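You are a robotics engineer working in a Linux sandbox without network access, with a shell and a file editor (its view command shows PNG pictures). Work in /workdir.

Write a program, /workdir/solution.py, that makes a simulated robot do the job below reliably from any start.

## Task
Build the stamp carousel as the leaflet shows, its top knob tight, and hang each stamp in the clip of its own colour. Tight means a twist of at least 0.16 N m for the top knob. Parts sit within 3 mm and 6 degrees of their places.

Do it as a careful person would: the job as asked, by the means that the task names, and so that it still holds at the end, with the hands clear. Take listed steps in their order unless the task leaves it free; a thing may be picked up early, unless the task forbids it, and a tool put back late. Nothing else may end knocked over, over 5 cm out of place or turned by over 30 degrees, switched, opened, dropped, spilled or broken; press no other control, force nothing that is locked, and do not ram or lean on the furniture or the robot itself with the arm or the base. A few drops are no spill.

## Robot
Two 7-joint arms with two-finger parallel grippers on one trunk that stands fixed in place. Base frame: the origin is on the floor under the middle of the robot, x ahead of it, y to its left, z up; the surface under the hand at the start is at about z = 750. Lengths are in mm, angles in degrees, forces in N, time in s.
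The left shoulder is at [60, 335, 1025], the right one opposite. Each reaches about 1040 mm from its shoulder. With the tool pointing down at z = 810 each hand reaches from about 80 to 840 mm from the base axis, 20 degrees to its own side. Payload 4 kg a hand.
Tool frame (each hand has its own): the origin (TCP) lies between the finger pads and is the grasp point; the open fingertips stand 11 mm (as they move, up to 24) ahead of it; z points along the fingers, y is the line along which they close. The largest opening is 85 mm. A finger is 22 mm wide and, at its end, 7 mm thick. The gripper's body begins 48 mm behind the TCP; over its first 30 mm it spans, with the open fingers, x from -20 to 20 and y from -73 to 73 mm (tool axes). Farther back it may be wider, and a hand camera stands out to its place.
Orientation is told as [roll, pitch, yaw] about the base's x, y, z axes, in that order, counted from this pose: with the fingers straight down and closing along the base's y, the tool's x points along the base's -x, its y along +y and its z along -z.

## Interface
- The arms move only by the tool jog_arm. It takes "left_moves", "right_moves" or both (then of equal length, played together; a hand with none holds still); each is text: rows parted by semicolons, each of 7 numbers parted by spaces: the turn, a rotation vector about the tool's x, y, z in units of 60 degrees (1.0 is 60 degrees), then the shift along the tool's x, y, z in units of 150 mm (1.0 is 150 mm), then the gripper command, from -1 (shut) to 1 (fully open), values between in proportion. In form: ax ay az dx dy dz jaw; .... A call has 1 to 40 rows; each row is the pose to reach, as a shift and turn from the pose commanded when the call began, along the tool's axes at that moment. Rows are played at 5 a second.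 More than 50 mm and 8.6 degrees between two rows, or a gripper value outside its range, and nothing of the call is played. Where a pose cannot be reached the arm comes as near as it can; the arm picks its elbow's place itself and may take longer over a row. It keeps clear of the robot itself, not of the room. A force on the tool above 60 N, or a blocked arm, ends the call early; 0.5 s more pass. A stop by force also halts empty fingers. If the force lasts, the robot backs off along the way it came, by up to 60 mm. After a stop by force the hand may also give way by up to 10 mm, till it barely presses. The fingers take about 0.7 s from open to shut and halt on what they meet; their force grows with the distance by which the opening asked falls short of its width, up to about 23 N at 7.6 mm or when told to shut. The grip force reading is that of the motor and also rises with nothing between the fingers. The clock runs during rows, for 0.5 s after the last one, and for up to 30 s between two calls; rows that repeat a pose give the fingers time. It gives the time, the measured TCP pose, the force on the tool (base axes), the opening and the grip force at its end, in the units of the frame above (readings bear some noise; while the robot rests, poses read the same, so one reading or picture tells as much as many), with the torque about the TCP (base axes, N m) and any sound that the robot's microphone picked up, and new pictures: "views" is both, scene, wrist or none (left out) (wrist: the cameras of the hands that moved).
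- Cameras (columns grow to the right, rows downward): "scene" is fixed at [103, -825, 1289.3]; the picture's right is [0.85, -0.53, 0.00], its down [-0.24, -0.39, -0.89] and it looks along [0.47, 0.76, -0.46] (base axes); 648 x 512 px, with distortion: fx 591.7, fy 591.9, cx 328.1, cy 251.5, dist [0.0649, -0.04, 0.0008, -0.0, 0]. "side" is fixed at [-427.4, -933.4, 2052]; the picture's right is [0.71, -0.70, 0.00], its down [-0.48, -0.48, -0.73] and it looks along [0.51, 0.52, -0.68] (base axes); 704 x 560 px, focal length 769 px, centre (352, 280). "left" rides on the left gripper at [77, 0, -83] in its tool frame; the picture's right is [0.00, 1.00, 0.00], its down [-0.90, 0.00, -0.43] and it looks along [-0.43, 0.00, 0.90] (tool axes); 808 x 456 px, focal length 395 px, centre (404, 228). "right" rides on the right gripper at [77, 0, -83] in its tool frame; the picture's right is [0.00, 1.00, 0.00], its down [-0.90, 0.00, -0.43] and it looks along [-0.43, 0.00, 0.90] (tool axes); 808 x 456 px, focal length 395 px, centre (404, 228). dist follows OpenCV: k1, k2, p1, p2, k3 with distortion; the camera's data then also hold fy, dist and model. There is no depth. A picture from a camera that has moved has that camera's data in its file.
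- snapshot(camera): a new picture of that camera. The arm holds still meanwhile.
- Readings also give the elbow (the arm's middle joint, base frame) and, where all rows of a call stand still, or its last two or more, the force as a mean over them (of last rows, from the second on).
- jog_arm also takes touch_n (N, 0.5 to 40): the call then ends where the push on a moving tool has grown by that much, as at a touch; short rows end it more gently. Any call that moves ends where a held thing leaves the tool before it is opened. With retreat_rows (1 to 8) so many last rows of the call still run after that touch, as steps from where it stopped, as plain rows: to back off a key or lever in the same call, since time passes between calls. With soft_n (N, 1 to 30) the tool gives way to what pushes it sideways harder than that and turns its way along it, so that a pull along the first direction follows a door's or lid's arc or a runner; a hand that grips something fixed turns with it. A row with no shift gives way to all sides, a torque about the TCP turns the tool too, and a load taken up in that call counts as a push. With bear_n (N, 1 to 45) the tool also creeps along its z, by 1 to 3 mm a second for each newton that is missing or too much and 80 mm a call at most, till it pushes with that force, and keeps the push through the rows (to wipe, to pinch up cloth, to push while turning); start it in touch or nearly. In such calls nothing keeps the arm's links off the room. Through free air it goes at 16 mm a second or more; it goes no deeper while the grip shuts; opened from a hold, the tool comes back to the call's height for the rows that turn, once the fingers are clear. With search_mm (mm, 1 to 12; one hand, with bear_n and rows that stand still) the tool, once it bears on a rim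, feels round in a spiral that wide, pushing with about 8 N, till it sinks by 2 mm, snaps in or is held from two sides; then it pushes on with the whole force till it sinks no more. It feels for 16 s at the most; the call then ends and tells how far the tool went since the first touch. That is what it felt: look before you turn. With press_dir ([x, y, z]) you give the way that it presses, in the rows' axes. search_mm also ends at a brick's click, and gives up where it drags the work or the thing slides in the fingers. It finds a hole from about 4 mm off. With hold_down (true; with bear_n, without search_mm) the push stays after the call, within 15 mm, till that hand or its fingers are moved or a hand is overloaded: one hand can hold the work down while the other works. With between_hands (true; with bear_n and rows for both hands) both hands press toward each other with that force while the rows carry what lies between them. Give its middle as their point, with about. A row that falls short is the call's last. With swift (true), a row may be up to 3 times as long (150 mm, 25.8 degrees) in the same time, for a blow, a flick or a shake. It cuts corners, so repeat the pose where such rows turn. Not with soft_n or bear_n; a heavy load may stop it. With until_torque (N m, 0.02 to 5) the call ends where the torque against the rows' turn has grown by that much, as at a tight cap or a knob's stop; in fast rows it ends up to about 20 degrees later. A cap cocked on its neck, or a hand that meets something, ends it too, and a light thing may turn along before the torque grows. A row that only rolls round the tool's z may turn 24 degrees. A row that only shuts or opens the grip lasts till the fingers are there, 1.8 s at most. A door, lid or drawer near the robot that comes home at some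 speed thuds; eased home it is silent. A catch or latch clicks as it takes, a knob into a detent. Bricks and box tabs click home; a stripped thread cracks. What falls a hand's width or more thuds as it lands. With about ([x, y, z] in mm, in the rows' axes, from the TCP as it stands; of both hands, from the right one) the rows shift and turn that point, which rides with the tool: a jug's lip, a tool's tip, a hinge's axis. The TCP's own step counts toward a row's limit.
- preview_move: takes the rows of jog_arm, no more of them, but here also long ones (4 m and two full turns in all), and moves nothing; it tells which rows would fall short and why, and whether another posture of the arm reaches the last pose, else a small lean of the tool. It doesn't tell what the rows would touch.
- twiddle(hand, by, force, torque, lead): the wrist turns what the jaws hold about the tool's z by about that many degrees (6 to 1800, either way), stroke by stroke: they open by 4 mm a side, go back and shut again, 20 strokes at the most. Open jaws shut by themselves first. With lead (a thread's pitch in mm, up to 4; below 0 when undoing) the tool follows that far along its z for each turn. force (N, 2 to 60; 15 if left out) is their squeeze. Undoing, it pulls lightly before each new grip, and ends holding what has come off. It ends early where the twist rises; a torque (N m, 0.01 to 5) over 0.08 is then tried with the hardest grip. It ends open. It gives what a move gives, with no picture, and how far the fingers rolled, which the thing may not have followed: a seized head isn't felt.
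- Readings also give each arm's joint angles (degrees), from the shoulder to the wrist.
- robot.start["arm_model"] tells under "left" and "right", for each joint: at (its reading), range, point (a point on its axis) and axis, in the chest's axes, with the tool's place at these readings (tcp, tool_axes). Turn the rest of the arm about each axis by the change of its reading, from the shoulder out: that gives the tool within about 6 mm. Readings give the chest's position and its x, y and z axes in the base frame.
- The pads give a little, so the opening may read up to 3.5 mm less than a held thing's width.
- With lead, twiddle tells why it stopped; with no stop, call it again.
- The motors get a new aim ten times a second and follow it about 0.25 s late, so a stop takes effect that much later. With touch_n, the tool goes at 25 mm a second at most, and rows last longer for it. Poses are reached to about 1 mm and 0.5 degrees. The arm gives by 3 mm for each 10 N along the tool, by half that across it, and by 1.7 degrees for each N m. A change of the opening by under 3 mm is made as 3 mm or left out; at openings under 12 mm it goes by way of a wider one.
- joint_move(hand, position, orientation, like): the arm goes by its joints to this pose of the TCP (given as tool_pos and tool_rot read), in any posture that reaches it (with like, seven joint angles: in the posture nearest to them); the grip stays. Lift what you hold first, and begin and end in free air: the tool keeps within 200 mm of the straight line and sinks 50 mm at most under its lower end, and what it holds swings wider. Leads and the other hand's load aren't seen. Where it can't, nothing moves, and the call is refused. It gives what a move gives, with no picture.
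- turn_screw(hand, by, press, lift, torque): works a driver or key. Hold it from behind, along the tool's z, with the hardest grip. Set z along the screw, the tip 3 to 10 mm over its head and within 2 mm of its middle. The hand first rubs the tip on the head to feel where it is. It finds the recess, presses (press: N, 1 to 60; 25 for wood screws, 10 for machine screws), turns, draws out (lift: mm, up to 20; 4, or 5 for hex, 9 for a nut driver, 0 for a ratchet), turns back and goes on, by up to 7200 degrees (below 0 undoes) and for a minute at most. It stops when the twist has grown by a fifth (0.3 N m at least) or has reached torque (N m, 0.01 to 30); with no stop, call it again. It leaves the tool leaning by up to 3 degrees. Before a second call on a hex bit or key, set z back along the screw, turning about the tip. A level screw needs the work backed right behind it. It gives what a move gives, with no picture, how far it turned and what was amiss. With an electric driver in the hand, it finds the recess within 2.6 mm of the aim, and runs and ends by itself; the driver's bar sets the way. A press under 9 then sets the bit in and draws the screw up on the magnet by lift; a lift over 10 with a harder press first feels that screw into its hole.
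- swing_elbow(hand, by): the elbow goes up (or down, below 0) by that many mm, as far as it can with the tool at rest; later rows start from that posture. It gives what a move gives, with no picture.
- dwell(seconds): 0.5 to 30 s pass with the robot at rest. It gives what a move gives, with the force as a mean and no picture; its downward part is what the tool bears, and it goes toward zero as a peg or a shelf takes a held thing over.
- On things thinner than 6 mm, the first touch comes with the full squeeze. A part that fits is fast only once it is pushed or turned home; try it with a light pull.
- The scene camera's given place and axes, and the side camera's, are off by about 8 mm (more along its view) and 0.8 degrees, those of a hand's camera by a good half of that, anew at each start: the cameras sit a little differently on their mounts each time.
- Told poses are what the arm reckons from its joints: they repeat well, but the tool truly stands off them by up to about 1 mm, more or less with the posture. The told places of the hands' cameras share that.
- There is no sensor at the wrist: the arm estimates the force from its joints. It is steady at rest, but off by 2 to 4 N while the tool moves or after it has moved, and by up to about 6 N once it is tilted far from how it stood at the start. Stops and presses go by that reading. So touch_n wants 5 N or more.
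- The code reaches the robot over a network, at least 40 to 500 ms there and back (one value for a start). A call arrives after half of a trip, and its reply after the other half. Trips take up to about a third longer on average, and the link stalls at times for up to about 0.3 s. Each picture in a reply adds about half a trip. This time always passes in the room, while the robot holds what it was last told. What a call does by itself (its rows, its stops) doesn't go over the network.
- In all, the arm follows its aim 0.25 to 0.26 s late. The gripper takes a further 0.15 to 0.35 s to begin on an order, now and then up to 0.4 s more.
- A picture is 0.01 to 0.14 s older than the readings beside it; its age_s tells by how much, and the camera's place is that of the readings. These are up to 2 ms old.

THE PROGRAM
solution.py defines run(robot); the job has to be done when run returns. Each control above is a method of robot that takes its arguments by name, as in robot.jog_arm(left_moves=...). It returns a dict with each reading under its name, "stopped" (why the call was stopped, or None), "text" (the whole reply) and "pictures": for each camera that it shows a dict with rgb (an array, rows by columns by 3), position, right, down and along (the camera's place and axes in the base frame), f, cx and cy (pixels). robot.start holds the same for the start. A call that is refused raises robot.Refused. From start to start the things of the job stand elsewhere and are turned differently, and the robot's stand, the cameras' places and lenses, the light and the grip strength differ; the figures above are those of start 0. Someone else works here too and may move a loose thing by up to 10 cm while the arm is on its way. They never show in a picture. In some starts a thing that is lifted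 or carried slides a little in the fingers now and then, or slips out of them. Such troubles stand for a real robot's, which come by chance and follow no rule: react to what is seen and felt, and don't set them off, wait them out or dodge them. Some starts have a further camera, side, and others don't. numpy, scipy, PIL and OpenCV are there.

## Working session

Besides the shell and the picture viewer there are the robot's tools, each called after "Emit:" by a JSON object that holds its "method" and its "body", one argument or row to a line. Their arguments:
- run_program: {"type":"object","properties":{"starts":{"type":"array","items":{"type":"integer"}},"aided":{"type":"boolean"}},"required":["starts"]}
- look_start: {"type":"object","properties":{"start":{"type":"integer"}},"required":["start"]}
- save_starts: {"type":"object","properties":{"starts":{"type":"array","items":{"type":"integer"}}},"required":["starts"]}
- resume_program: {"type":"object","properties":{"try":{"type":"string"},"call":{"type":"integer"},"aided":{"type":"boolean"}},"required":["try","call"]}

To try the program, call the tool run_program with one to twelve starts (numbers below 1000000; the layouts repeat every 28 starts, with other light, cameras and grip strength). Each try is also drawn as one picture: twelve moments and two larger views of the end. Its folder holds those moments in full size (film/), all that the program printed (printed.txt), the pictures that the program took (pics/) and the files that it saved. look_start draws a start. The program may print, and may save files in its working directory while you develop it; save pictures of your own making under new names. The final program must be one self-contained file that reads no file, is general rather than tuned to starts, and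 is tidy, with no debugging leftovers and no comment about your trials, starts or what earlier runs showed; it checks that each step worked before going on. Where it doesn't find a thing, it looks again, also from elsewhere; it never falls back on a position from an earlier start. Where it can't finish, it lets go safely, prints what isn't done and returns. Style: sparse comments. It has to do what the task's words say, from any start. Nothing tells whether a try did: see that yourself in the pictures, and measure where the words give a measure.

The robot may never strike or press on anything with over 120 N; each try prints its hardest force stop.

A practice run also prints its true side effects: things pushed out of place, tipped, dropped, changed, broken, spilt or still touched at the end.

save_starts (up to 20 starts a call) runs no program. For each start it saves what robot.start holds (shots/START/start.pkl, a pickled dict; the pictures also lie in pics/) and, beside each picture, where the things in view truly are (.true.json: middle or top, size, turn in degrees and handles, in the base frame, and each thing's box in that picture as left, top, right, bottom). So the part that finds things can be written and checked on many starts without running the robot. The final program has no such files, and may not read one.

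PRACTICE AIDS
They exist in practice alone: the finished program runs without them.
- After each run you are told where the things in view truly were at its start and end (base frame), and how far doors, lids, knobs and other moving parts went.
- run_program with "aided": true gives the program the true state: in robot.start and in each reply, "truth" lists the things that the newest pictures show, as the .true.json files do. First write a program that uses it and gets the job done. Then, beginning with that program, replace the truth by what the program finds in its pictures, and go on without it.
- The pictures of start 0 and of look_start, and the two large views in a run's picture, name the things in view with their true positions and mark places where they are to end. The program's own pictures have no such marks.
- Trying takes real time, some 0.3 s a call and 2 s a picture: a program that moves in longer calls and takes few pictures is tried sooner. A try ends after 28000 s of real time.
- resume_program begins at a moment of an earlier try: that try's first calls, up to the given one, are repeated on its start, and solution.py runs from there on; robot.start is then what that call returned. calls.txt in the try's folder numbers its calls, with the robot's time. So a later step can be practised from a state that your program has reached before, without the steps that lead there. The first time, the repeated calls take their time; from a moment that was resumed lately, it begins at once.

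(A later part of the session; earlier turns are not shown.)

```bash
cd /workdir; cat src/h_plan.py; cat src/f_scene.py
```

```text
REACH = 590
SLANTED = 0, -25, 25, -45, 45, -58, 58, -34, 34
ANY_TILT = -90, 90, -65, 65, -115, 115, -125, 125, -135, 135
# Slants at which a part is put down. An upturned wheel is set on edge, so that it tips over the right way up.
LYING, ON_EDGE = (90, 102), 72


class Planner(Watch):
    """Chooses grips, arms and ways."""

    # When a step drags on, the costs get a random part, up to unrest, so that the next attempt differs.
    site, unrest = None, 0.0

    def rated(self, part, grips):
        """The grips for which there is room, with their costs, the cheapest first."""
        options = []
        for cost, grip in grips:
            tool = grip.tool(part.pose)
            if (lean(-tool.R) > 62 or self.scene.hand_room(tool, grip.width, []) < 1
                    or self.scene.hand_room(tool, grip.width + 3 * (not grip.firm), [part]) < -0.7):
                continue
            for rank, spare in enumerate((24, 12, 6) if is_elusive(part) else (12, 6)):
                grip.opening = grip.width + spare
                room = min(self.scene.hand_room(backed(tool, back), grip.opening, self.scene.besides(part)) + 1.5 * (not back)
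                           for back in (0, 12, 24, 45))
                if room > 2.5 and self.scene.hand_room(tool, grip.opening, [part]) > 1:
                    sideways = abs(tool.R[2, 1]) * (across(part.pose.R[:, 2]) > 0.7)
                    cost += 30 / room + lean(-tool.R) ** 2 / 600 + 3 * rank + 8 * sideways
                    options.append((cost + self.dice.uniform(0, self.unrest), grip))
                    break
        return sorted(options, key=lambda option: option[0])

    def grips(self, part, tilts):
        """Ways to take the part by its band where it lies."""
        spins = range(0, 360, 15)
        if across(part.pose.R[:, 2]) > 0.7:
            spins = heading(part.pose.R[2]) + np.array([0, 180, 14, -14, 166, -166, 28, -28, 152, -152])
        bands = part.shape.bands if lean(part.pose.R) > 135 else part.shape.bands[:1]
        return self.rated(part, [(tilt ** 2 / 600 * (abs(tilt) < 60), band_grip(part, band, spin, tilt))
                                 for band, spin, tilt in itertools.product(bands, spins, tilts)])

    def pinches(self, part, firm=False):
        """Ways to get hold of the part at all: best along or across its axis, or squarely across a clip."""
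        waists = np.outer(np.linspace(7, part.shape.height - 7, round(part.shape.height / 14)), UP)
        if is_wheel(part):
            waists = [14 * UP] + [part.shape.reach * toward(90 * k) + 2.5 * UP for k in range(4)]
        options = []
        for how in itertools.product(waists, range(0, 360, 15), (0, 25, 45, 60)):
            grip = pinch(part, *how, firm)
            if grip:
                jaws = grip.pose.R[1]
                skew = jaws[2] ** 2 * (1 - jaws[2] ** 2) + abs(jaws[:2] @ unit(grip.waist[:2]))
                options.append((30 * skew, grip))
        return self.rated(part, options)

    def pick_route(self, arm, part, grip):
        tool = grip.tool(part.pose)
        # From under a wheel the hand must back out farther before it can rise.
        for back in 45, 65, 85:
            route = arm.route([backed(tool, back), tool])
            if not route or self.scene.hand_room(route.hover, grip.opening, self.scene.besides(part)) < 2.5:
                return None
            if any(arm.lifts(route.hover, route.posture)):
                break
        else:
            return None
        if part is self.foot or part.mounted or not grip.firm:
            return route
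        lifted = [part.pose + rise * UP for rise in (70, 45, 20)]
        posture, strain = arm.trace(route.posture, [tool, grip.tool(lifted[0])])
        if strain == math.inf or not self.clear_way(part, grip, lifted, self.loose(), 0.5):
            return None
        if arm.trace(posture, [arm.perch(tool, CARRY[2])])[0] is None:
            route.cost += math.inf if is_wheel(part) else 12
        return route

    def clear_way(self, part, grip, places, skip=(), need=2.5):
        """The tool poses that take the part through the places, if hand and part have room."""
        things = self.scene.besides(part)
        way = places[:1] + [pose for a, b in zip(places, places[1:]) for pose in a.path(b, 15)]
        for pose in way[::-1]:
            if (self.scene.hand_room(grip.tool(pose), grip.width + 9 * (pose is way[-1]), things) < need
                    or self.scene.part_room(part.at(pose), [thing for thing in things if thing not in skip]) < need):
                return None
        return [grip.tool(pose) for pose in places]

    def lowest_hold(self, grip, seat):
        """Where a part must be let go, since the spindle would meet the hand."""
        for rise in range(0, 70, 2):
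            if self.scene.hand_room(grip.tool(seat + rise * UP), grip.width + 9, [self.foot]) > 2:
                break
        return seat + rise * UP

    def spindle_route(self, arm, part, grip):
        stack = [other for other in self.mounted() if not is_stamp(other)] + [self.foot]
        spins = -135 * arm.side - heading(grip.pose.R[0]) + np.array([0, 30, -30, 60, -60, 90, -90, 135, -135, 180])
        if part.shape is SMALL_WHEEL:
            spins = [heading(self.as_shown(part).R[:, 0])]
        routes = []
        for spin in spins if abs(grip.tilt()) < 15 else ():
            hover = Pose(self.foot.pose.p + UP * (SPINDLE_TOP + 18), yawed(spin))
            seat = Pose(self.foot.pose.p + UP * STACK[part.name], hover.R)
            tools = self.clear_way(part, grip, [hover, self.lowest_hold(grip, seat)], stack, 1.9)
            routes += filter(None, [tools and arm.route(tools)])
            if routes and routes[-1].cost < 1:
                break
        return min(routes, key=lambda route: route.cost, default=None)

    def clip_way(self, stamp, spin=None):
        """The stamp's poses before its clip, in its mouth and in its seat; by default with the least turn."""
        seat, period = self.seat(stamp), 180 if stamp.shape is LARGE_STAMP else 90
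        if spin is None:
            spin = period * round((heading(stamp.pose.R[:, 0]) - heading(seat.R[:, 0])) / period)
        return [spun(seat + shift, spin) for shift in (10 * UP - 29 * seat.R[:, 1], 10 * UP, 0 * UP)]

    def as_shown(self, part):
        """The part's seat, with the turn that the leaflet shows."""
        if part.shape is SMALL_WHEEL:
            return Pose(self.seat(part).p, yawed(heading(self.parts["large wheel"].pose.R[:, 0]) + 45))
        return self.clip_way(part)[2] if is_stamp(part) else self.seat(part)

    def clip_route(self, arm, stamp, grip):
        routes, large = [], stamp.shape is LARGE_STAMP
        for spin in (0, 180) if large else (0, 90, 180, 270):
            way = self.clip_way(stamp, spin)
            tools = self.clear_way(stamp, grip, [way[0] + 30 * UP] + way, [self.wheel_of(stamp)])
            route = tools and arm.route(tools)
            if route:
                askew = wrap(heading(tools[0].R[:, 0]) - heading(way[0].p - way[1].p), 180)
                route.cost += abs(askew) / 6 + spin / 6 * large
                routes.append(route)
        return min(routes, key=lambda route: route.cost, default=None)

    def mount_route(self, arm, part, grip):
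        return (self.clip_route if is_stamp(part) else self.spindle_route)(arm, part, grip)

    def free_spots(self, arm, part, avoid=None):
        """Roomy level places within the arm's easy reach and off the carousel's ground, the best first."""
        places = grid(np.arange(250, 700, 15.0), np.arange(-480, 480, 15.0), [0])
        radius = np.hypot(*part.shape.cloud[:, :2].T).max() + 4
        things = [other.cloud()[::25] for other in self.scene.besides(part)] + [self.scene.cloth[::3]]
        room = np.linalg.norm(places[:, None, :2] - np.vstack(things)[:, :2], axis=-1).min(1) - radius
        reach = np.hypot(*(places - arm.chain.shoulder)[:, :2].T)
        costs = np.hypot(*(places - part.centre)[:, :2].T) / 90 + 300 / np.clip(room, 1, 70) + abs(reach - 450) / 50
        costs += self.dice.uniform(0, self.unrest, len(costs))
        berth = radius + (80 if is_wheel(part) else 135)
        fit_for = (room > 12) & (reach > 310) & (reach < 600) & (off_line(places, self.foot.pose.p, self.site) > berth)
        if avoid is not None:
            fit_for &= off_line(places, avoid.centre, avoid.centre) > (50 if avoid is part else 155)
        spots = []
        for place in places[fit_for][np.argsort(costs[fit_for])]:
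            floor = self.scene.floor(place, radius) or is_wheel(part) and self.scene.inside(place) > 30 and TABLE + BOARD
            if floor and all(across(place - spot) > 40 for spot in spots):
                spots.append(place + floor * UP)
                if len(spots) == 8:
                    break
        return spots

    def can_raise(self, part, pose):
        """Whether the part, once laid there, can easily be taken aslant to be stood up."""
        before, part.pose = part.pose, pose
        routes = (self.pick_route(arm, part, grip) for _, grip in self.grips(part, (-45, 45))[:2] for arm in self.arms)
        able = any(route and route.cost < 4 for route in routes)
        part.pose = before
        return able

    def rest_route(self, arm, part, grip, slant, spots):
        """A way to put the part down on one of the spots, with its axis at that slant; None is just as it is held."""
        tilt = 0 if slant is None else grip.tilt() - math.copysign(slant, grip.tilt())
        for rank, spot in enumerate(spots if abs(tilt) < 65 else ()):
            inward, routes = heading(arm.chain.shoulder - spot), []
            for side in inward + (tilt > 0) * 180 + np.array([0, 40, -40, 80, -80, 120, -120, 180]):
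                R = hand_down(side, tilt) @ grip.pose.R
                R = shortest_turn(R[:, 2], UP) @ R if slant == 0 else R
                low = lowest(part.shape, R[None])[0] - 5 * (slant is None)
                pose = Pose(spot - R @ part.shape.centre * (1, 1, 0) - UP * low, R)
                tools = self.clear_way(part, grip, [pose + 35 * UP, pose], need=1 if slant != 0 or is_wheel(part) else 5)
                if slant == ON_EDGE and grip.tool(pose).p[2] < pose.p[2]:
                    return None
                if tools and self.scene.hand_room(backed(tools[1], 45), grip.width + 9, self.scene.besides(part)) > 5:
                    route = arm.route(tools)
                    if route and (slant not in LYING or self.can_raise(part, pose)):
                        routes.append(route)
                if routes and routes[-1].cost < 2:
                    break
            if routes:
                best = min(routes, key=lambda route: route.cost)
                best.cost += rank / 2
                return best
        return None

    def plan(self, part, grips, onward):
        """The cheapest (cost, route, grip) with which the part can be taken and then carried on, or None."""
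        plans = []
        for cost, grip in grips:
            best = min((plan[0] for plan in plans), default=math.inf)
            if cost > best - 0.5 or len(plans) >= 24:
                break
            for arm in self.arms:
                pick = self.pick_route(arm, part, grip)
                total = pick and cost + pick.cost + max(0, across(part.centre - arm.chain.shoulder) - 550) / 20
                rest = pick and total < best and onward(arm, part, grip)
                if rest:
                    plans.append((total + rest.cost + self.dice.uniform(0, self.unrest), pick, grip))
        return min(plans, key=lambda plan: plan[0], default=None)

    def plan_shift(self, part, avoid=None):
        """A plan that stands the part up on a free spot or, failing that, lays it there."""
        spots = {arm: self.free_spots(arm, part, avoid) for arm in self.arms}
        if is_wheel(part) and lean(part.pose.R) > 90:
            return self.plan(part, self.pinches(part, True),
                             lambda arm, _, grip: self.rest_route(arm, part, grip, ON_EDGE, spots[arm]))
        poses = [part.pose]
        if is_elusive(part):
            poses.append(part.pose @ Pose(UP * SLEEVE, turn([180, 0, 0])))
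        for slant, tilts in (0, (0,)), (0, SLANTED), *((slant, ANY_TILT) for slant in LYING):
            plans = []
            for part.pose in poses:
                plan = self.plan(part, self.grips(part, tilts),
                                 lambda arm, _, grip: self.rest_route(arm, part, grip, slant, spots[arm]))
                plans += [(plan, part.pose)] if plan else []
            if plans:
                plan, part.pose = min(plans, key=lambda entry: entry[0][0])
                return plan
        return None

    def hindrances(self, part):
        """The neighbours without which the part could be taken, the worst first."""
        near = [other for other in self.loose() if other is not part and across(other.centre - part.centre) < 150]
        everything, self.scene.parts = self.scene.parts, self.scene.besides(*near)
        plan = near and self.plan_shift(part)
        self.scene.parts = everything
        if not plan:
            return []
        _, route, grip = plan
        rooms = {other: min(self.scene.hand_room(tool, grip.opening, [other]) for tool in (route.hover, route.goal))
                 + across(other.centre - part.centre) / 10 for other in near}
        return sorted(near, key=rooms.get)[:3]

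    def drag_route(self, arm, part, grip):
        """A level pull that takes the part clear of its neighbours; the hover is where it sets out."""
        others = self.scene.besides(part)
        things = np.vstack([other.cloud()[::25] for other in others] + [self.scene.cloth[::3]])
        ends = [part.centre + length * toward(angle) for length in (55, 90) for angle in range(0, 360, 20)]
        ends = [end for end in ends if self.scene.inside(end) > min(-15, self.scene.inside(part.centre) + 70)]
        rooms = [min(off_line(things, end, end).min(), 70) + min(across(end - self.foot.pose.p), 190) / 2 for end in ends]
        # The boards slide at a light touch, and the part may hang lower than it seems.
        boards = [board.at(board.pose + BOARD * UP) for board in self.scene.boards]
        boards = [board for board in boards if self.scene.part_room(part, [board]) > 0]
        for k, rise in itertools.product(np.argsort(rooms)[::-1][:16], (17, 12, 3)):
            start = part.pose + rise * UP
            way = start.path(start + (ends[k] - part.centre), 10)
            if all(self.scene.hand_room(grip.tool(pose), grip.width, others) > 1
                   and self.scene.part_room(part.at(pose), others + boards + self.scene.boards) > -1 for pose in [start] + way):
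                tools, pick = [grip.tool(start), grip.tool(way[-1])], self.pick_route(arm, part, grip)
                if arm.trace(arm.joints if arm.held else pick.posture, tools + [backed(tools[1], 45)])[1] < math.inf:
                    return Route(arm, tools[0], None, tools[1], (165 - rooms[k]) / 8)
< truncated lines 260-339 >
...e - part.centre) < thing.shape.radius + part.shape.radius + room:
                room = min(room, thing.shape.gap(thing.pose.local(points)).min())
        return room

    def clearance(self, part):
        """How far the part floats over the table, the boards or the foot; below 0 where it is sunk into them."""
        points = part.cloud()
        ground = [BOARD * (abs(board.pose.local(points)[:, :2]) < (133, 103)).all(1) for board in self.boards]
        for foot in (other for other in self.parts if other.shape is FOOT):
            ground.append(np.interp(np.hypot(*(points - foot.pose.p)[:, :2].T), (9, 57, 58), (16, 9.3, 0)))
        return (points[:, 2] - TABLE - np.max(ground, 0)).min()

    def unsink(self, part):
        depth = -self.clearance(part)
        if 0 < depth < 3:
            part.pose += depth * UP

    def inside(self, place):
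        """How far the place lies within the span of the two boards."""
        corners = np.vstack([board.pose(CORNERS * (135, 105, 0)) for board in self.boards])[:, :2]
        return cv2.pointPolygonTest(cv2.convexHull(np.float32(corners)), (float(place[0]), float(place[1])), True)

    def floor(self, place, radius):
        """Height of the level ground within that radius, or None at an edge or off the boards' span."""
        if self.inside(place) < radius / 2:
            return None
        gap = min((abs(board.pose.local(np.r_[place[:2], 0])[:2]) - (135, 105)).max() for board in self.boards)
        return TABLE if gap > radius else TABLE + BOARD if gap < -radius else None


class Grip:
    """How a part sits in the hand. The tool pose is given in the part's frame."""

    def __init__(self, tool, waist, width, firm=True):
        self.pose, self.waist, self.width, self.opening, self.firm = tool.inverse(), waist, width, width + 12, firm

    def tool(self, pose):
        return pose @ self.pose.inverse()

    def tilt(self):
        return math.degrees(math.atan2(self.pose.R[0, 2], -self.pose.R[2, 2]))


def band_grip(part, band, spin, tilt):
    """A grip on a round band, for a camera heading round the part's axis and a tilt of the fingers to it."""
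    height, radius, depth = band
    axes = hand_down(spin, tilt)
    # A part that lies low is taken with the pads' lower corners.
    corner = (depth - 11) * np.clip(2 * (part.pose.R @ axes)[2, 0], -1, 1) * (lean(part.pose.R) > 45)
    return Grip(Pose(UP * height - axes @ (corner, 0, fingertip(2 * radius) - depth), axes), UP * height, 2 * radius)


def pinch(part, waist, side, tilt, firm):
    """A grip across that point of the part, however it lies; None if the pads cannot get round it."""
    axes, points, spot = hand_down(side, tilt), part.cloud(), part.pose(waist)
    tips = spot + 6 * axes[:, 2]
    tips[2] = max(tips[2], points[:, 2].min() + 3 + 11 * abs(axes[2, 0]))
    x, y, z = ((points - tips) @ axes).T
    y, (low, _, deep) = y[(abs(x) < 12) & (z < 1)], (spot - tips) @ axes
    if abs(low) > 9 or deep > -1 or not len(y) or np.ptp(y) > 70:
        return None
    tool = Pose(tips + axes @ (0, (y.min() + y.max()) / 2, -fingertip(np.ptp(y))), axes)
    return Grip(part.pose.inverse() @ tool, waist, np.ptp(y), firm)


class Route:
    """A checked way in: where the hand hovers, in which posture, and where it ends."""

    def __init__(self, arm, hover, posture, goal, cost):
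        self.arm, self.hover, self.posture, self.goal, self.cost = arm, hover, posture, goal, cost


class Arm:
    def __init__(self, robot, name, scene):
        self.robot, self.name, self.scene = robot, name, scene
        self.side = 1 if name == "left" else -1
        start = robot.start
        self.chain = Chain(start["arm_model"][name], Pose(start["chest position"], np.array(start["chest axes"]).T))
        self.camera, self.held, self.grip, self.parked = Camera(), None, None, False
        self.first = View(start["pictures"][name], self.camera, 85.0)
        self.offsets = [self.first.tool.p - start[f"{name}_tool_pos"]]
        self.note(start)
        self.aim, self.opening = self.tool, 85.0

    def note(self, reply):
        def reading(key):
            return np.array(reply[f"{self.name}_{key}"], float)

        self.joints, self.width, self.force = reading("joint angles"), float(reading("grip_width")), reading("ft_force")
        axes = Rotation.from_euler("xyz", reading("tool_rot"), degrees=True).as_matrix() @ DOWN
        self.told = reading("tool_pos")
        self.tool = Pose(self.told + np.median(self.offsets, 0), axes)

    def settle(self, reply, goal):
        """Takes in a reply. True if the hand got there."""
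        self.note(reply)
        miss, give = goal.offset(self.tool), 0.4 * np.linalg.norm(self.force)
        arrived = not reply["stopped"] and np.linalg.norm(miss[:3]) < 3.5 + give and np.linalg.norm(miss[3:]) < 2.5
        pressing = not reply["stopped"] and np.linalg.norm(self.force) > 6
        self.aim, self.parked = goal if arrived or pressing else self.tool, False
        if self.held and self.width < self.grip.width / 2:
            part = self.let_go()
            self.jaws(self.grip.width + 9)
            raise Mishap(f"the {part.name} slipped out of the fingers")
        return arrived

    def let_go(self):
        part, self.held = self.held, None
        part.pose = self.tool @ self.grip.pose
        return part

    def play(self, poses, **options):
        inverse = self.aim.inverse()
        rows = [[*turn_of((inverse @ pose).R) / 60, *(inverse @ pose).p / 150, self.opening / 42.5 - 1] for pose in poses]
        text = ";".join(" ".join(f"{value:.5f}" for value in row) for row in rows)
        return self.settle(self.robot.jog_arm(**{f"{self.name}_moves": text}, **options), poses[-1])

    def slide(self, *goals, step=40.0, **options):
        """Straight moves through the goals. True if the hand got there."""
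        poses = [self.aim]
        for goal in goals:
            poses += poses[-1].path(goal, step)
        return all(self.play(poses[k:k + 18], **options) for k in range(1, len(poses), 18))

    def creep(self, goal, touch):
        """A straight move that ends at a touch. True if the hand got there, or nearly."""
        return any(self.slide(goal, touch_n=touch) or np.linalg.norm(goal.p - self.tool.p) < 2.2 for _ in range(2))

    def feel(self):
        """Circles with a light push till the held part sinks, and follows it down."""
        self.play([self.aim] * 2, bear_n=8, search_mm=4, press_dir=(-self.aim.R[2]).tolist())
        self.aim = self.tool

    def jaws(self, opening):
        self.opening = opening
        self.play([self.aim] * 2)

    def twiddle(self, angle):
        """Turns the knob. Gives how far the fingers rolled and whether the twist stopped them."""
        reply = self.robot.twiddle(hand=self.name, by=angle, force=15, torque=TWIST, lead=PITCH)
        self.note(reply)
        self.aim, self.opening = self.tool, self.width
        return reply["fingers rolled"], "torque asked" in (reply["stopped"] or "")

    def look(self):
        view = View(self.robot.snapshot(camera=self.name)["pictures"][self.name], self.camera, self.width)
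        self.offsets.append(view.tool.p - self.told)
        return view

    def home(self, side):
        """Where the hand of that side waits."""
        x, y, _ = self.chain.shoulder
        return np.array([x + 230, min(side * abs(y), self.scene.wall - 120), TABLE + 330])

    def cramped(self, q):
        """Whether the arm comes near the wall, the trunk or the other hand's home."""
        tool, _, joints = self.chain.forward(q)
        return (joints[3, 1] > self.scene.wall - 60 or joints[3, 1] * self.side < 40
                or off_line(self.home(-self.side), tool.p, joints[5]) < 160)

    def strain(self, q):
        """A cost for a posture; infinite where it is cramped, near a joint stop or nearly singular."""
        margin = min(self.chain.margin(q), q[3] - 10, abs(q[5]) - 16)
        if margin < 2 or self.cramped(q):
            return math.inf
        return 0.05 * abs(q[2]) + 0.6 * max(0, 14 - margin) + 8 * (q[5] < 0)

    def trace(self, q, poses):
        """The posture after straight moves through the poses, and the worst strain on the way."""
        last, worst = self.chain.forward(q)[0], self.strain(q)
        for goal in poses:
            for pose in last.path(goal, 25):
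                q = self.chain.follow(q, pose)
                if q is None or self.chain.margin(q) < 1:
                    return None, math.inf
                worst = max(worst, self.strain(q))
            last = goal
        return q, worst

    def perch(self, pose, height):
        """The pose raised till the hand and its load are at that height, and kept within easy reach."""
        centre, half = hand_boxes(40)
        low = (pose(centre)[:, 2] - half @ abs(pose.R[2])).min()
        if self.held:
            low = min(low, (pose @ self.grip.pose)(self.held.shape.cloud[::7])[:, 2].min())
        pose = pose + UP * max(0, height - low)
        out = pose(self.chain.wrist) - self.chain.shoulder
        farthest = math.sqrt(max(705 ** 2 - out[2] ** 2, 1))
        return pose + unit(out * (1, 1, 0)) * min(0, farthest - across(out))

    def route(self, poses):
        """The best way to play the poses, from the first on, or None if the arm cannot."""
        postures = [(self.strain(q), q) for q in self.chain.postures(poses[-1], (0, -18, 18, -36, 36, -60, 60))]
        for cost, q in sorted(postures, key=lambda posture: posture[0])[:5]:
            if cost < math.inf:
                q, cost = self.trace(q, poses[-2::-1])
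            if (cost < math.inf and self.trace(q, [self.perch(poses[0], CARRY[0] + 20)])[1] < math.inf
                    and (not self.held or any(self.lifts(poses[0], q)))):
                return Route(self, poses[0], q, poses[-1], cost)
        return None

    def room(self, tool):
        room = self.scene.hand_room(tool, self.width, self.scene.parts)
        if self.held:
            load = self.held.at(tool @ self.grip.pose)
            room = min(room, self.scene.part_room(load, self.scene.parts), self.scene.fixed_gap(load.cloud()[::5]))
        return room

    def lifts(self, pose, posture, righted=False):
        """For each carrying height, a pose that is reached from there by a clear straight move, and its posture."""
        least = min(3, self.room(pose) - 1)
        start = Pose(pose.p, shortest_turn(pose.R[:, 2], -UP) @ pose.R) if righted else pose
        for height in CARRY:
            perch = self.perch(start, height)
            q, strain = self.trace(posture, [perch])
            able = strain < math.inf or q is not None and pose is self.aim
            if able and all(self.room(step) >= least for step in pose.path(perch, 20)):
                yield perch, q
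            elif not righted:
                return

    def transits(self, pose, posture, route, righted=(False, False)):
        """Ways to the route's hover, the lowest first: up, across by the joints, down."""
        ends = self.lifts(pose, posture, righted[0]), self.lifts(route.hover, route.posture, righted[1])
        for (up, start), (over, end) in sorted(itertools.product(*ends), key=lambda way: sum(end[0].p[2] for end in way)):
            tools = [self.chain.forward(q)[0] for q in np.linspace(start, end, int(abs(end - start).max() / 5) + 2)]
            places, low = np.array([tool.p for tool in tools]), min(up.p[2], over.p[2])
            direct = places[:, 2].min() > low - 48 and off_line(places, up.p, over.p).max() < 190
            if direct and all(self.room(tool) > 16 * (low < CARRY[-1]) for tool in tools):
                yield up, over, end

    def swing(self, goal, posture):
        angles = Rotation.from_matrix(goal.R @ DOWN).as_euler("xyz", degrees=True)
        try:
            reply = self.robot.joint_move(hand=self.name, position=(goal.p + self.told - self.tool.p).tolist(),
                                          orientation=angles.tolist(), like=posture.tolist())
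        except self.robot.Refused:
            return False
        if not self.settle(reply, goal):
            raise Mishap(f"the {self.name} arm was held up")
        return True

    def steer(self, goal, posture):
        """Follows the joints' way in short straight moves."""
        way = np.linspace(self.joints, posture, int(abs(posture - self.joints).max() / 4) + 2)[1:]
        return not any(map(self.cramped, way)) and self.slide(*(self.chain.forward(q)[0] for q in way[:-1]), goal)

    def cross(self, route):
        """Where a tilted hand finds no way as it is, it is righted for the crossing."""
        refused = None
        for righted in (False, False), (True, False), (True, True), (False, True):
            if all(lean(-pose.R) > 10 for pose in itertools.compress((self.aim, route.hover), righted)):
                for up, over, posture in itertools.islice(self.transits(self.aim, self.joints, route, righted), 3):
                    if abs(self.aim.offset(up)).max() > 1 and not self.slide(up):
                        raise Mishap(f"the {self.name} hand could not rise")
                    if self.swing(over, posture):
                        return True
                    refused = over, posture
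        return bool(refused) and self.steer(*refused)

    def travel(self, route):
        """Goes to above the route's hover, if need be by way of a high place or of a posture in between."""
        if self.cross(route):
            return
        places = self.chain.shoulder * (1, 0.75, 0) + (370, 0, 0), self.aim.p, (self.aim.p + route.hover.p) / 2
        stops = (self.route([Pose([*place[:2], TABLE + 300], hand_down(side))]) for place in places for side in range(0, 360, 60))
        between = np.linspace(self.joints, route.posture, 9)[[4, 3, 5, 2, 6, 1, 7]]
        between = [Route(self, self.chain.forward(q)[0], q, None, 0) for q in between if self.strain(q) < math.inf]

        def detour(stop):
            return abs(stop.posture - self.joints).max() + abs(stop.posture - route.posture).max()

        for stop in sorted(filter(None, stops), key=detour) + between:
            onward = any(any(self.transits(stop.hover, stop.posture, route, (False, end))) for end in (False, True))
            if onward and self.cross(stop) and self.cross(route):
                return
        if self.aim.p[2] < TABLE + 300 and self.room(self.aim + 40 * UP) > 3:
            self.slide(self.aim + 40 * UP)
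        raise Mishap(f"the {self.name} hand found no way there")

    def descend(self, route):
        if abs(self.aim.offset(route.hover)).max() > 1 and not self.slide(route.hover):
            raise Mishap(f"the {self.name} hand could not come down")

    def go(self, route):
        self.travel(route)
        self.descend(route)

    def park(self):
        if not self.parked:
            self.go(self.route([Pose(self.home(self.side), hand_down(0))]))
            self.parked = True
```

```bash
cd /workdir; cat src/a_base.py src/b_shape.py src/d_view.py; ls; ls runs* -d
```

```text
"""Builds the stamp carousel and hangs the eight stamps in their clips."""
import itertools
import math

import cv2
import numpy as np
from scipy.spatial.transform import Rotation

UP = np.array([0.0, 0.0, 1.0])
DOWN = np.diag([-1.0, 1.0, -1.0])
TABLE = 750.0
BOARD = 8.0


class Trouble(Exception):
    """A step could not be done."""


class Mishap(Trouble):
    """Something went wrong that another try may mend."""


def unit(v):
    v = np.asarray(v, float)
    return v / np.maximum(np.linalg.norm(v, axis=-1, keepdims=True), 1e-9)


def cross(a, b):
    return a[..., [1, 2, 0]] * b[..., [2, 0, 1]] - a[..., [2, 0, 1]] * b[..., [1, 2, 0]]


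def grid(*axes):
    return np.stack(np.meshgrid(*axes, indexing="ij"), -1).reshape(-1, len(axes))


def turn(vector):
    """Rotation matrix of a rotation vector in degrees."""
    return cv2.Rodrigues(np.radians(np.asarray(vector, float)))[0]


def turn_of(R):
    return Rotation.from_matrix(R).as_rotvec(degrees=True)


def yawed(angle):
    return turn(UP * angle)


def heading(v):
    return math.degrees(math.atan2(v[1], v[0]))


def toward(angle):
    return yawed(angle)[:, 0]


def wrap(angle, period=360.0):
    return (angle + period / 2) % period - period / 2


def lean(R):
    return math.degrees(math.acos(np.clip(R[2, 2], -1, 1)))


def across(v):
    return math.hypot(v[0], v[1])


def off_line(points, a, b):
    """Level distances of the points from the stretch between a and b."""
    points, way = (points - a)[..., :2], (b - a)[:2]
    t = np.clip(points @ way / max(way @ way, 1e-9), 0, 1)
    return np.linalg.norm(points - t[..., None] * way, axis=-1)


def shortest_turn(a, b):
    axis = cross(a, b)
    return turn(unit(axis) * math.degrees(math.atan2(np.linalg.norm(axis), a @ b)))


class Pose:
    def __init__(self, p=(0, 0, 0), R=np.eye(3)):
        self.p, self.R = np.array(p, float), np.array(R, float)

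    def __matmul__(self, other):
        return Pose(self.p + self.R @ other.p, self.R @ other.R)

    def __call__(self, points):
        return self.p + np.asarray(points, float) @ self.R.T

    def __add__(self, shift):
        return Pose(self.p + shift, self.R)

    def local(self, points):
        return (points - self.p) @ self.R

    def inverse(self):
        return Pose(-self.p @ self.R, self.R.T)

    def nudged(self, x):
        return Pose(self.p + x[:3], turn(x[3:6]) @ self.R)

    def offset(self, other):
        return np.r_[other.p - self.p, turn_of(other.R @ self.R.T)]

    def path(self, other, step=45.0, swing=8.0):
        x = self.offset(other)
        n = max(1, math.ceil(max(np.linalg.norm(x[:3]) / step, np.linalg.norm(x[3:]) / swing)))
        return [self.nudged(x * k / n) for k in range(1, n + 1)]


def spun(pose, angle):
    return Pose(pose.p, pose.R @ yawed(angle))


def stood_up(pose, place):
    return Pose(place, shortest_turn(pose.R[:, 2], UP) @ pose.R)


def backed(tool, distance):
    return tool + -distance * tool.R[:, 2]


def hand_down(camera_side, tilt=0.0):
    """Tool axes with the camera toward that heading; a tilt raises the camera."""
    return yawed(camera_side + 180) @ turn([0, tilt, 0]) @ DOWN


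class Lathe:
    """A turned solid; with mouth, a sector round the heading 'facing' is cut away."""

    def __init__(self, profile, paint, at=(0, 0), mouth=0.0, facing=0.0, sides=32):
        self.paint, self.at, self.mouth, self.axes = paint, np.array([*at, 0.0]), mouth, yawed(facing)
        profile = np.array(profile, float)
        a = np.radians(facing + np.linspace(mouth, 360 - mouth, sides + 1))
        r, z = profile.T
        self.grid = self.at + np.stack([np.outer(np.cos(a), r), np.outer(np.sin(a), r), np.tile(z, (len(a), 1))], -1)
        self.low, self.high, self.wide = z.min() - 3, z.max() + 3, r.max() + 3
        section = np.zeros((int((self.high - self.low) * 5) + 1, int(self.wide * 5) + 1), np.uint8)
        cv2.fillPoly(section, [np.rint((profile - [0, self.low]) * 5).astype(np.int32)], 1)
        outer, inner = (cv2.distanceTransform(m, cv2.DIST_L2, 5) for m in (1 - section, section))
        self.table = (outer - inner + section) / 5

    def gap(self, points):
        x, y, z = np.moveaxis((points - self.at) @ self.axes, -1, 0)
        r = np.hypot(x, y)
        rc, zc = np.minimum(r, self.wide), np.clip(z, self.low, self.high)
        d = self.table[((zc - self.low) * 5).astype(int), (rc * 5).astype(int)] + np.hypot(r - rc, z - zc)
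        if self.mouth:
            a = math.radians(self.mouth)
            d = np.maximum(d, x * math.sin(a) - abs(y) * math.cos(a))
        return d


class Box:
    mouth = 0.0

    def __init__(self, hx, hy, bottom, top, paint, at=(0, 0)):
        self.paint = paint
        self.centre, self.half = np.array([*at, (bottom + top) / 2]), np.array([hx, hy, (top - bottom) / 2])
        corners = (1, -1), (1, 1), (-1, 1), (-1, -1), (1, -1)
        self.grid = self.centre + self.half * np.array([[[0, 0, -1], [x, y, -1], [x, y, 1], [0, 0, 1]] for x, y in corners])

    def gap(self, points):
        return box_gap(points, self.centre, self.half)


def box_gap(points, centre, half):
    q = abs(points - centre) - half
    return np.linalg.norm(np.maximum(q, 0), axis=-1) + np.minimum(q.max(-1), 0)


class Shape:
    """Edges for fitting to pictures and surface points for colours and clearances."""

    def __init__(self, *solids, pitch=2.5):
        self.solids = solids
        edges, skin = [], []

        def edge(a, b, n1, n2):
            length = np.linalg.norm(b - a)
            if length > 1e-6 and n1 @ n2 < 0.99999:
                n = max(1, round(length / pitch))
                for t in (np.arange(n) + 0.5) / n:
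                    edges.append([*(a + (b - a) * t), *((b - a) / length), *n1, *n2, length / n / pitch])

        for index, solid in enumerate(solids):
            G = solid.grid
            N = unit(cross(G[1:, 1:] - G[:-1, :-1], G[:-1, 1:] - G[1:, :-1]))
            hollow = np.allclose(G[0, 0], G[0, -1])
            for i, j in np.ndindex(N.shape[:2]):
                if j or hollow:
                    edge(G[i, j], G[i + 1, j], N[i, j - 1], N[i, j])
                if i or not solid.mouth:
                    edge(G[i, j], G[i, j + 1], N[i - 1, j], N[i, j])
                (a, b), (c, d) = G[i:i + 2, j:j + 2]
                along = int(np.linalg.norm(b - a) / pitch) + 1
                for t in (np.arange(along) + 0.5) / along:
                    e, f = a + (b - a) * t, c + (d - c) * t
                    n = int(np.linalg.norm(f - e) / pitch) + 1
                    skin += [[*(e + (f - e) * (k + 0.5) / n), *N[i, j], index] for k in range(n)]
            for j in range(N.shape[1] if solid.mouth else 0):
                edge(G[0, j], G[0, j + 1], N[0, j], unit(G[0, 0] - G[1, 0]))
                edge(G[-1, j], G[-1, j + 1], N[-1, j], unit(G[-1, 0] - G[-2, 0]))
        edges, skin = np.array(edges), np.array(skin)
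        edges = edges[self.gap(edges[:, :3]) > -0.4]
        self.points, self.tangents, self.face1, self.face2 = (edges[:, k:k + 3] for k in (0, 3, 6, 9))
        self.length, self.sharp = edges[:, 12], (self.face1 * self.face2).sum(1) < 0.8
        skin = skin[self.gap(skin[:, :3] + skin[:, 3:6]) > 0.3]
        skin = skin[np.unique(np.c_[skin[:, :3] // pitch, np.rint(skin[:, 3:6])], axis=0, return_index=True)[1]]
        self.skin, self.normals = skin[:, :3], skin[:, 3:6]
        self.paints = np.array([solid.paint for solid in solids])[skin[:, 6].astype(int)]
        self.cloud = np.vstack([self.skin, self.points[self.sharp]])
        self.height = max(solid.grid[..., 2].max() for solid in solids)
        self.centre = UP * self.height / 2
        self.radius = np.linalg.norm(self.cloud - self.centre, axis=1).max()

    def gap(self, points):
        return np.min([solid.gap(points) for solid in self.solids], 0)

    def hides(self, points, eye):
        """Which points lie behind this shape; all in its own frame."""
        ray, to_centre = unit(eye - points), self.centre - points
        middle = (ray * to_centre).sum(1)
        chord = np.sqrt(np.maximum(self.radius ** 2 + middle ** 2 - (to_centre ** 2).sum(1), 0))
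        t, end = np.maximum(middle - chord, 1.5), middle + chord
        hidden = np.zeros(len(points), bool)
        live = np.flatnonzero(t < end)
        while len(live):
            steps = t[live, None] + [0, 2, 4]
            gap = self.gap(points[live, None] + ray[live, None] * steps[..., None])
            hidden[live] = gap.min(1) < -0.35
            t[live] += 4 + np.maximum(gap[:, 2], 2)
            live = live[~hidden[live] & (t[live] < end[live])]
        return hidden

    def outline(self, eye):
        """The edge points seen from there, and their weights."""
        ray = eye - self.points
        a, b = (self.face1 * ray).sum(1) > 0, (self.face2 * ray).sum(1) > 0
        i = np.flatnonzero((a != b) | (self.sharp & a & b))
        i = i[~self.hides(self.points[i], eye)]
        broadside = np.linalg.norm(cross(self.tangents[i], unit(ray[i])), axis=1)
        return i, self.length[i] * broadside * np.where(a[i] != b[i], 1, 0.45)


HUB, SLEEVE, FOOT_TOP, SPINDLE_TOP = 17.0, 52.0, 18.0, 167.5
LARGE_ARMS = TABLE + FOOT_TOP + SLEEVE + 5


def wheel_shape(reach):
    solids = [Lathe([(4.25, 0), (14, 0), (14, HUB), (4.25, HUB), (4.25, 0)], "black")]
    for k in range(4):
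        way, half = toward(90 * k)[:2], (reach - 26) / 2
        solids.append(Box(*((5, half) if k % 2 else (half, 5)), 0, 5, "black", way * reach / 2))
        solids.append(Lathe([(8, 0), (14, 0), (14, 5), (8, 5), (8, 0)], str(k), way * reach, 45, 90 * k, 20))
    shape = Shape(*solids)
    shape.reach, shape.bands = reach, [(12.5, 14, 5.5)]
    return shape


def stamp_shape(hx, hy, block, neck, head, radius, height):
    handle = [(0, block), (6.4, block), (5, block + 2.7), (5, neck), (radius, head), (radius, height - 3.8),
              (radius - 0.6, height - 1.2), (radius - 2.1, height), (0, height)]
    shape = Shape(Box(hx - 1, hy - 1.1, 0, 3, "rubber"), Box(hx, hy, 3, block, "wood"), Lathe(handle, "0"))
    shape.head, shape.bands = head, [((head + height - 3.8) / 2, radius, 6)]
    shape.length[shape.points[:, 2] > block + 0.1] *= 1.5
    shape.length[(np.hypot(*shape.points[:, :2].T) < 7) & (shape.points[:, 2] < neck)] *= 2
    shape.seat = neck + (head - neck) * 3 / (radius - 5)
    return shape


FOOT = Shape(Lathe([(0, 0), (59.7, 0), (59.7, 8), (58.5, 9.3), (9, 16), (0, 16)], "enamel", sides=72),
             Lathe([(0, 14), (3.75, 14), (3.75, SPINDLE_TOP - 2.5), (2.7, SPINDLE_TOP), (0, SPINDLE_TOP)], "steel", sides=24))
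TUBE = Shape(Lathe([(4.2, 0), (9, 0), (9, SLEEVE), (4.2, SLEEVE), (4.2, 0)], "steel"))
KNOB = Shape(Lathe([(0, 10), (4, 10), (4, 0), (9, 0), (9, 13), (14.7, 16.5), (14.7, 26), (8, 28.2), (0, 29)], "0"))
PLANK = Shape(Box(135, 105, 0, BOARD, "wood"), pitch=8)
LARGE_WHEEL, SMALL_WHEEL = wheel_shape(64), wheel_shape(40)
LARGE_STAMP = stamp_shape(23.2, 10.2, 15.8, 38, 45.5, 12.5, 60)
SMALL_STAMP = stamp_shape(12.2, 12.2, 10.4, 29.5, 36, 11.3, 50.5)
SMALL_STAMP.paints[np.linalg.norm(SMALL_STAMP.skin - UP * SMALL_STAMP.height, axis=1) < 7] = "label"
LARGE_STAMP.paints[(abs(LARGE_STAMP.normals[:, 1]) > 0.9) & (LARGE_STAMP.paints == "wood")] = "label"
LABEL = np.array([(x, -10.2, z, 1, 0, 0, 0.7) for x in np.linspace(-19, 19, 16) for z in (4.7, 14.2)]
                 + [(x, -10.2, z, 0, 0, 1, 1) for x in (-20.2, 20.2) for z in (6, 8.3, 10.6, 13)])
# Where the pads may close on a part: height on its axis, radius there, and how far the fingertips reach past.
TUBE.bands, KNOB.bands, FOOT.bands = [(SLEEVE - 10, 9, 5)], [(21.3, 14.7, 6), (5, 9, 4.5)], [(SPINDLE_TOP - 24, 3.75, 10)]


def fingertip(opening):
    """How far the fingertips stand ahead of the TCP."""
    return math.sqrt(57.5 ** 2 - (min(opening, 85) / 2 - 5.5) ** 2) - 33


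def hand_boxes(opening):
    """Centres and half sizes of the boxes that hold the hand, in the tool frame."""
    y, tip = opening / 2, fingertip(opening)
    finger = [(-11, 11, y, y + 7.8, tip - 37.5, tip), (-7.5, 7.5, y + 4, y + 13, tip - 45, tip - 7),
              (-17.5, 17.5, y + 2, y + 28, tip - 58, tip - 36), (-17.5, 17.5, 12, max(y + 40, 68), -90, tip - 55)]
    body = [(-20, 20, -42, 42, -100, -48), (-38, 38, -38, 38, -170, -98), (-46, 46, -46, 46, -330, -140),
            (-54, -30, -25, 25, -118, -83), (62, 100, -15, 15, -114, -81), (30, 75, -15, 15, -125, -98),
            (35, 85, -47, 47, -168, -137)]
    boxes = np.array(finger + [(a, b, -d, -c, e, f) for a, b, c, d, e, f in finger] + body, float)
    return (boxes[:, ::2] + boxes[:, 1::2]) / 2, (boxes[:, 1::2] - boxes[:, ::2]) / 2


LENS = Pose((77, 0, -82.7), Rotation.from_euler("xyz", [-25.48, 0, 90], degrees=True).as_matrix())

CORNERS = grid((-1, 1), (-1, 1), (-1, 1))
# Hue and its spread, least and most saturation, least and most brightness against the table's grey.
PAINTS = {
    "red": (1, 7, 0.42, 2, 0.35, 9), "yellow": (45, 5, 0.56, 2, 0.35, 9), "green": (124, 19, 0.3, 2, 0.25, 9),
    "blue": (224, 10, 0.34, 2, 0.3, 9), "pink": (337, 9, 0.24, 0.7, 0.5, 9), "orange": (23, 5, 0.55, 2, 0.7, 9),
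    "teal": (179, 12, 0.32, 2, 0.35, 9), "purple": (270, 13, 0.28, 2, 0.35, 9), "brass": (40, 7, 0.55, 2, 0.2, 9),
    "wood": (29, 8, 0.2, 0.66, 0.2, 9), "black": (0, 999, -1, 0.3, -1, 0.7), "table": (0, 999, -1, 0.1, 0.45, 1.6),
    "cloth": (50, 30, 0.06, 0.22, 1.0, 9),
}


def like_paint(hsv, name, shade=1.0):
    hue, saturation, value = np.moveaxis(hsv, -1, 0)
    tone, spread, pale, deep, dark, bright = PAINTS[name]
    like = np.exp(-0.5 * (wrap(hue - tone) / spread) ** 2)
    for inside in (saturation - pale, deep - saturation, 0.4 * (value / shade - dark), 0.4 * (bright - value)):
        like *= np.clip(inside / 0.1 + 0.5, 0, 1)
    return like


class Camera:
    """How a hand's camera truly sits on its mount, and its colour cast."""

    def __init__(self):
        self.error, self.grey = np.zeros(6), np.full(3, 120, np.float32)


class View:
    def __init__(self, picture, camera, opening):
        u, _, vt = np.linalg.svd(np.array([picture["right"], picture["down"], picture["along"]]).T)
        self.told = Pose(picture["position"], u @ vt)
        self.tool = self.told @ LENS.inverse()
        self.camera, self.opening, self.rgb = camera, opening, np.asarray(picture["rgb"])
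        self.focal, self.middle = picture["f"], np.array([picture["cx"], picture["cy"]]) - 0.5
        self.size = np.array(self.rgb.shape[1::-1])
        self.image = cv2.GaussianBlur(self.rgb.astype(np.float32), (0, 0), 0.6)
        self.maps = {}
        self.remount()

    def remount(self):
        self.eye = self.told @ Pose().nudged(self.camera.error)
        self.free = np.ones(self.rgb.shape[:2], np.uint8)
        for centre, half in list(zip(*hand_boxes(self.opening)))[:8]:
            corners = self.pixels(self.tool(centre + (half + 0.8) * CORNERS))
            cv2.fillConvexPoly(self.free, cv2.convexHull(np.rint(corners).astype(np.int32)), 0)

    def pixels(self, points):
        q = self.eye.local(points)
        return q[..., :2] / np.maximum(q[..., 2:], 1) * self.focal + self.middle

    def shows(self, points):
        """Which points lie in the picture and not behind the fingers."""
        uv = self.pixels(points)
        inside = ((uv > 3) & (uv < self.size - 4)).all(-1)
        seen = inside & (self.pick(self.free, uv) > 0)
        near = inside & ~seen & (self.tool.local(points)[..., 2] < 30)
        if near.any():
            eye = self.tool.local(self.eye.p)
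            ray = 1 / (self.tool.local(points[near]) - eye + 1e-6)[:, None]
            centre, half = (b[:8] for b in hand_boxes(self.opening))
            a, b = (centre - half - 0.6 - eye) * ray, (centre + half + 0.6 - eye) * ray
            enter, leave = np.minimum(a, b).max(-1), np.maximum(a, b).min(-1)
            seen[near] = ~((enter < leave) & (enter > 0) & (enter < 1)).any(1)
        return seen

    def pick(self, image, uv):
        u, v = np.moveaxis(np.clip(np.rint(uv), 0, self.size - 1).astype(int), -1, 0)
        return image[v, u]

    def normals(self, points, tangents):
        uv = self.pixels(points)
        return uv, unit(self.pixels(points + tangents * 0.5) - uv)[:, ::-1] * [1, -1]

    def edges(self, points, tangents, reach):
        """For each model edge point: the picture's edge nearby, its normal and its strength."""
        uv, normal = self.normals(points, tangents)
        k = np.arange(-reach - 2, reach + 3)
        side = normal[:, None, None, ::-1] * [-1, 1] * np.array([[-1], [0], [1.0]])
        at = (uv[:, None, None] + normal[:, None, None] * k[:, None, None] + side).astype(np.float32)
        line = cv2.remap(self.image, at.reshape(len(uv), -1, 2), None, cv2.INTER_LINEAR, borderMode=cv2.BORDER_REPLICATE)
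        line = line.reshape(len(uv), len(k), 3, 3).mean(2)
        step = line[:, 2:] - line[:, :-2]
        step += 0.7 * (step - step.mean(-1, keepdims=True))
        step = np.linalg.norm(step, axis=-1) / (line.mean((1, 2))[:, None] + 25)
        a, b, c, k = step[:, :-2], step[:, 1:-1], step[:, 2:], k[2:-2]
        merit = np.where((b >= a) & (b > c), np.sqrt(b) * np.exp(-0.5 * (k / (0.8 * reach)) ** 2), 0)
        rows, j = np.arange(len(uv)), merit.argmax(1)
        a, b, c = a[rows, j], b[rows, j], c[rows, j]
        off = np.clip(k[j] + (a - c) / np.minimum(2 * (a - 2 * b + c), -1e-6), -reach - 1, reach + 1)
        return uv + normal * off[:, None], normal, np.clip((b - 0.05) / 0.25, 0, 1) * (merit[rows, j] > 0)

    def contrast(self, uv, normal):
        """Strength, 0 to 1, of edges with that normal at or next to those pixels."""
        if "edges" not in self.maps:
            light = cv2.GaussianBlur(self.image.mean(-1), (0, 0), 2) + 25
            image = self.image + 0.7 * (self.image - self.image.mean(-1, keepdims=True))
            gx, gy = (cv2.Sobel(image, -1, *d, scale=0.25) for d in ((1, 0), (0, 1)))
            xx, xy, yy = (np.einsum("ijk,ijk->ij", a, b) / light ** 2 for a, b in ((gx, gx), (gx, gy), (gy, gy)))
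            ways = [toward(22.5 * k)[:2].tolist() for k in range(8)]
            steps = [np.sqrt(np.maximum(c * c * xx + 2 * c * s * xy + s * s * yy, 0)) for c, s in ways]
            maps = [np.clip((steps[k] - 1.3 * steps[k - 4] - 0.04) * 1000, 0, 255).astype(np.uint8) for k in range(8)]
            self.maps["edges"] = np.dstack([m // 2 + cv2.dilate(m, np.ones((3, 3))) // 2 for m in maps])
        way = np.rint(np.arctan2(normal[:, 1], normal[:, 0]) * 8 / math.pi).astype(int) % 8
        u, v = np.moveaxis(np.clip(np.rint(uv), 0, self.size - 1).astype(int), -1, 0)
        return self.maps["edges"][v, u, way] / np.float32(255)

    def paint(self, name):
        """How like that paint each pixel is, 0 to 255."""
        if name not in self.maps:
            self.maps[name] = (like_paint(self.hsv(self.image), name) * 255).astype(np.uint8)
        return self.maps[name]

    def hsv(self, rgb):
        return cv2.cvtColor(rgb / self.camera.grey, cv2.COLOR_RGB2HSV)

    def colours(self, points):
        return self.hsv(self.pick(self.image, self.pixels(points))[None])[0]


class Part:
    def __init__(self, name, shape, colours=(), pose=None, label=0.0):
        self.name, self.shape, self.colours, self.pose = name, shape, colours, pose
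        self.mounted, self.trusted, self.label = False, False, label

    @property
    def centre(self):
        return self.pose(self.shape.centre)

    def cloud(self):
        return self.pose(self.shape.cloud)

    def at(self, pose):
        return Part(self.name, self.shape, self.colours, pose, self.label)


def unhidden(points, view, others):
    seen = view.shows(points)
    for other in others:
        if seen.any():
            seen[seen] = ~other.shape.hides(other.pose.local(points[seen]), other.pose.local(view.eye.p))
    return seen


def in_front(part, view, others):
    """The other parts that may cover this one in the view."""
    ray = unit(part.centre - view.eye.p)
    return [other for other in others if other is not part and other.name != part.name
            and np.linalg.norm(cross(other.centre - view.eye.p, ray)) < other.shape.radius + part.shape.radius]


def outline(part, view, others=()):
    """Edge points in the part's frame, their directions and weights, and the share of the outline in view."""
    eye = part.pose.local(view.eye.p)
    i, weight = part.shape.outline(eye)
    edges = np.c_[part.shape.points[i], part.shape.tangents[i], weight]
    if part.label > 1 and unit(eye)[1] < -0.2:
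        edges = np.vstack([edges, LABEL[~part.shape.hides(LABEL[:, :3], eye)]])
    seen = edges[unhidden(part.pose(edges[:, :3]), view, in_front(part, view, others))]
    return seen[:, :3], seen[:, 3:6], seen[:, 6], seen[:, 6].sum() / edges[:, 6].sum()


def pad_edges(opening):
    tip, inner, outer = fingertip(opening) - 0.7, opening / 2 - 0.25, opening / 2 + 7.6
    ends = np.array([[(9.5, inner, tip), (9.5, outer, tip)], [(9.5, outer, tip), (9.8, outer + 0.1, tip - 7.4)],
                     [(9.5, inner, tip), (-9.5, inner, tip)], [(-9.5, inner, tip), (-11.1, inner + 0.5, tip - 36.8)]])
    a, b = np.vstack([ends, ends * [1, -1, 1]]).transpose(1, 0, 2)
    t = np.linspace(0.12, 0.88, 12)[:, None, None]
    return (a + (b - a) * t).reshape(-1, 3), np.tile(unit(b - a), (12, 1))


class Prior:
    """What is known of a part's pose: spreads in mm and degrees along some axes, about one of its points."""

    def __init__(self, part, spread, axes=np.eye(3), pivot=None):
        self.part, self.pose = part, part.pose
        self.pivot = part.shape.centre if pivot is None else pivot
        self.weight = np.kron(np.eye(2), axes.T) / np.array(spread, float)[:, None]

    def error(self):
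        now = self.part.pose
        return self.weight @ np.r_[now(self.pivot) - self.pose(self.pivot), turn_of(now.R @ self.pose.R.T)]

    def move(self, x):
        R = turn(x[3:]) @ self.part.pose.R
        self.part.pose = Pose(self.part.pose(self.pivot) + x[:3] - R @ self.pivot, R)


def fit(priors, views, reaches=(4, 3, 2), others=(), calibrate=False):
    """Moves the parts, and if asked the cameras' mounts, till their outlines lie on the pictures' edges."""
    cameras = list({view.camera: 0 for view in views}) if calibrate else []
    size = 6 * (len(priors) + len(cameras))
    mount_weight = np.diag([1 / 5.0] * 3 + [1 / 0.4] * 3)
    for reach in reaches:
        matches = []
        for view in views:
            for k, prior in enumerate(priors):
                part = prior.part
                if (abs(view.pixels(part.centre) - view.middle) < view.size / 2 + 3 * part.shape.radius).all():
                    points, tangents, weight, _ = outline(part, view, others)
                    if len(points) > 5:
                        uv, normal, strength = view.edges(part.pose(points), tangents @ part.pose.R.T, reach)
                        matches.append((view, k, points, uv, normal, weight * strength ** 2))
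            if calibrate and view.opening > 80:
                points, tangents = pad_edges(view.opening)
                uv, normal, strength = view.edges(view.tool(points), tangents @ view.tool.R.T, reach)
                matches.append((view, None, view.tool(points), uv, normal, 0.3 * strength ** 2))
        for _ in range(4):
            H, g = np.zeros((size, size)), np.zeros(size)
            for view, k, points, uv, normal, weight in matches:
                X = points if k is None else priors[k].part.pose(points)
                q = view.eye.local(X)
                miss = ((view.pixels(X) - uv) * normal).sum(1)
                slope = np.c_[normal, -(normal * q[:, :2]).sum(1) / q[:, 2]] * view.focal / q[:, 2:]
                J = np.zeros((len(X), size))
                if k is not None:
                    push, lever = slope @ view.eye.R.T, X - priors[k].part.pose(priors[k].pivot)
                    J[:, 6 * k:6 * k + 6] = np.c_[push, np.radians(cross(lever, push))]
                if calibrate:
                    c = 6 * (len(priors) + cameras.index(view.camera))
                    J[:, c:c + 6] = -np.c_[slope, np.radians(cross(q, slope))]
                weight = weight / (1 + (miss / (0.3 * reach)) ** 2)
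                H += J.T @ (J * weight[:, None])
                g += J.T @ (miss * weight)
            known = [(p.weight, p.error()) for p in priors] + [(mount_weight, mount_weight @ c.error) for c in cameras]
            for k, (W, error) in enumerate(known):
                H[6 * k:6 * k + 6, 6 * k:6 * k + 6] += W.T @ W
                g[6 * k:6 * k + 6] += W.T @ error
            step = -np.linalg.solve(H, g).reshape(-1, 6)
            for prior, x in zip(priors, step):
                prior.move(x)
            for camera, x in zip(cameras, step[len(priors):]):
                camera.error = camera.error + x
            for view in views if calibrate else ():
                view.remount()


def calibrate_on_pads(views):
    """The open fingers tell where the camera sits on the hand."""
    first, steps = views[0], np.arange(-18, 18.1, 1.2)
    points, tangents = pad_edges(first.opening)
    points, shifts = first.tool(points), grid(steps, steps, steps)
    normal = first.normals(points, tangents @ first.tool.R.T)[1]
    uv = first.pixels(points - (shifts @ first.eye.R.T)[:, None])
    score = sum(view.contrast(uv, normal).mean(1) for view in views)
    first.camera.error = first.camera.error + np.r_[shifts[score.argmax()], 0, 0, 0]
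    for view in views:
        view.remount()
    fit([], views, (5, 3, 2), calibrate=True)
all_truth.txt
dev
log.txt
pics
runs
shots
solution.py
src
start0
tmp
runs
```

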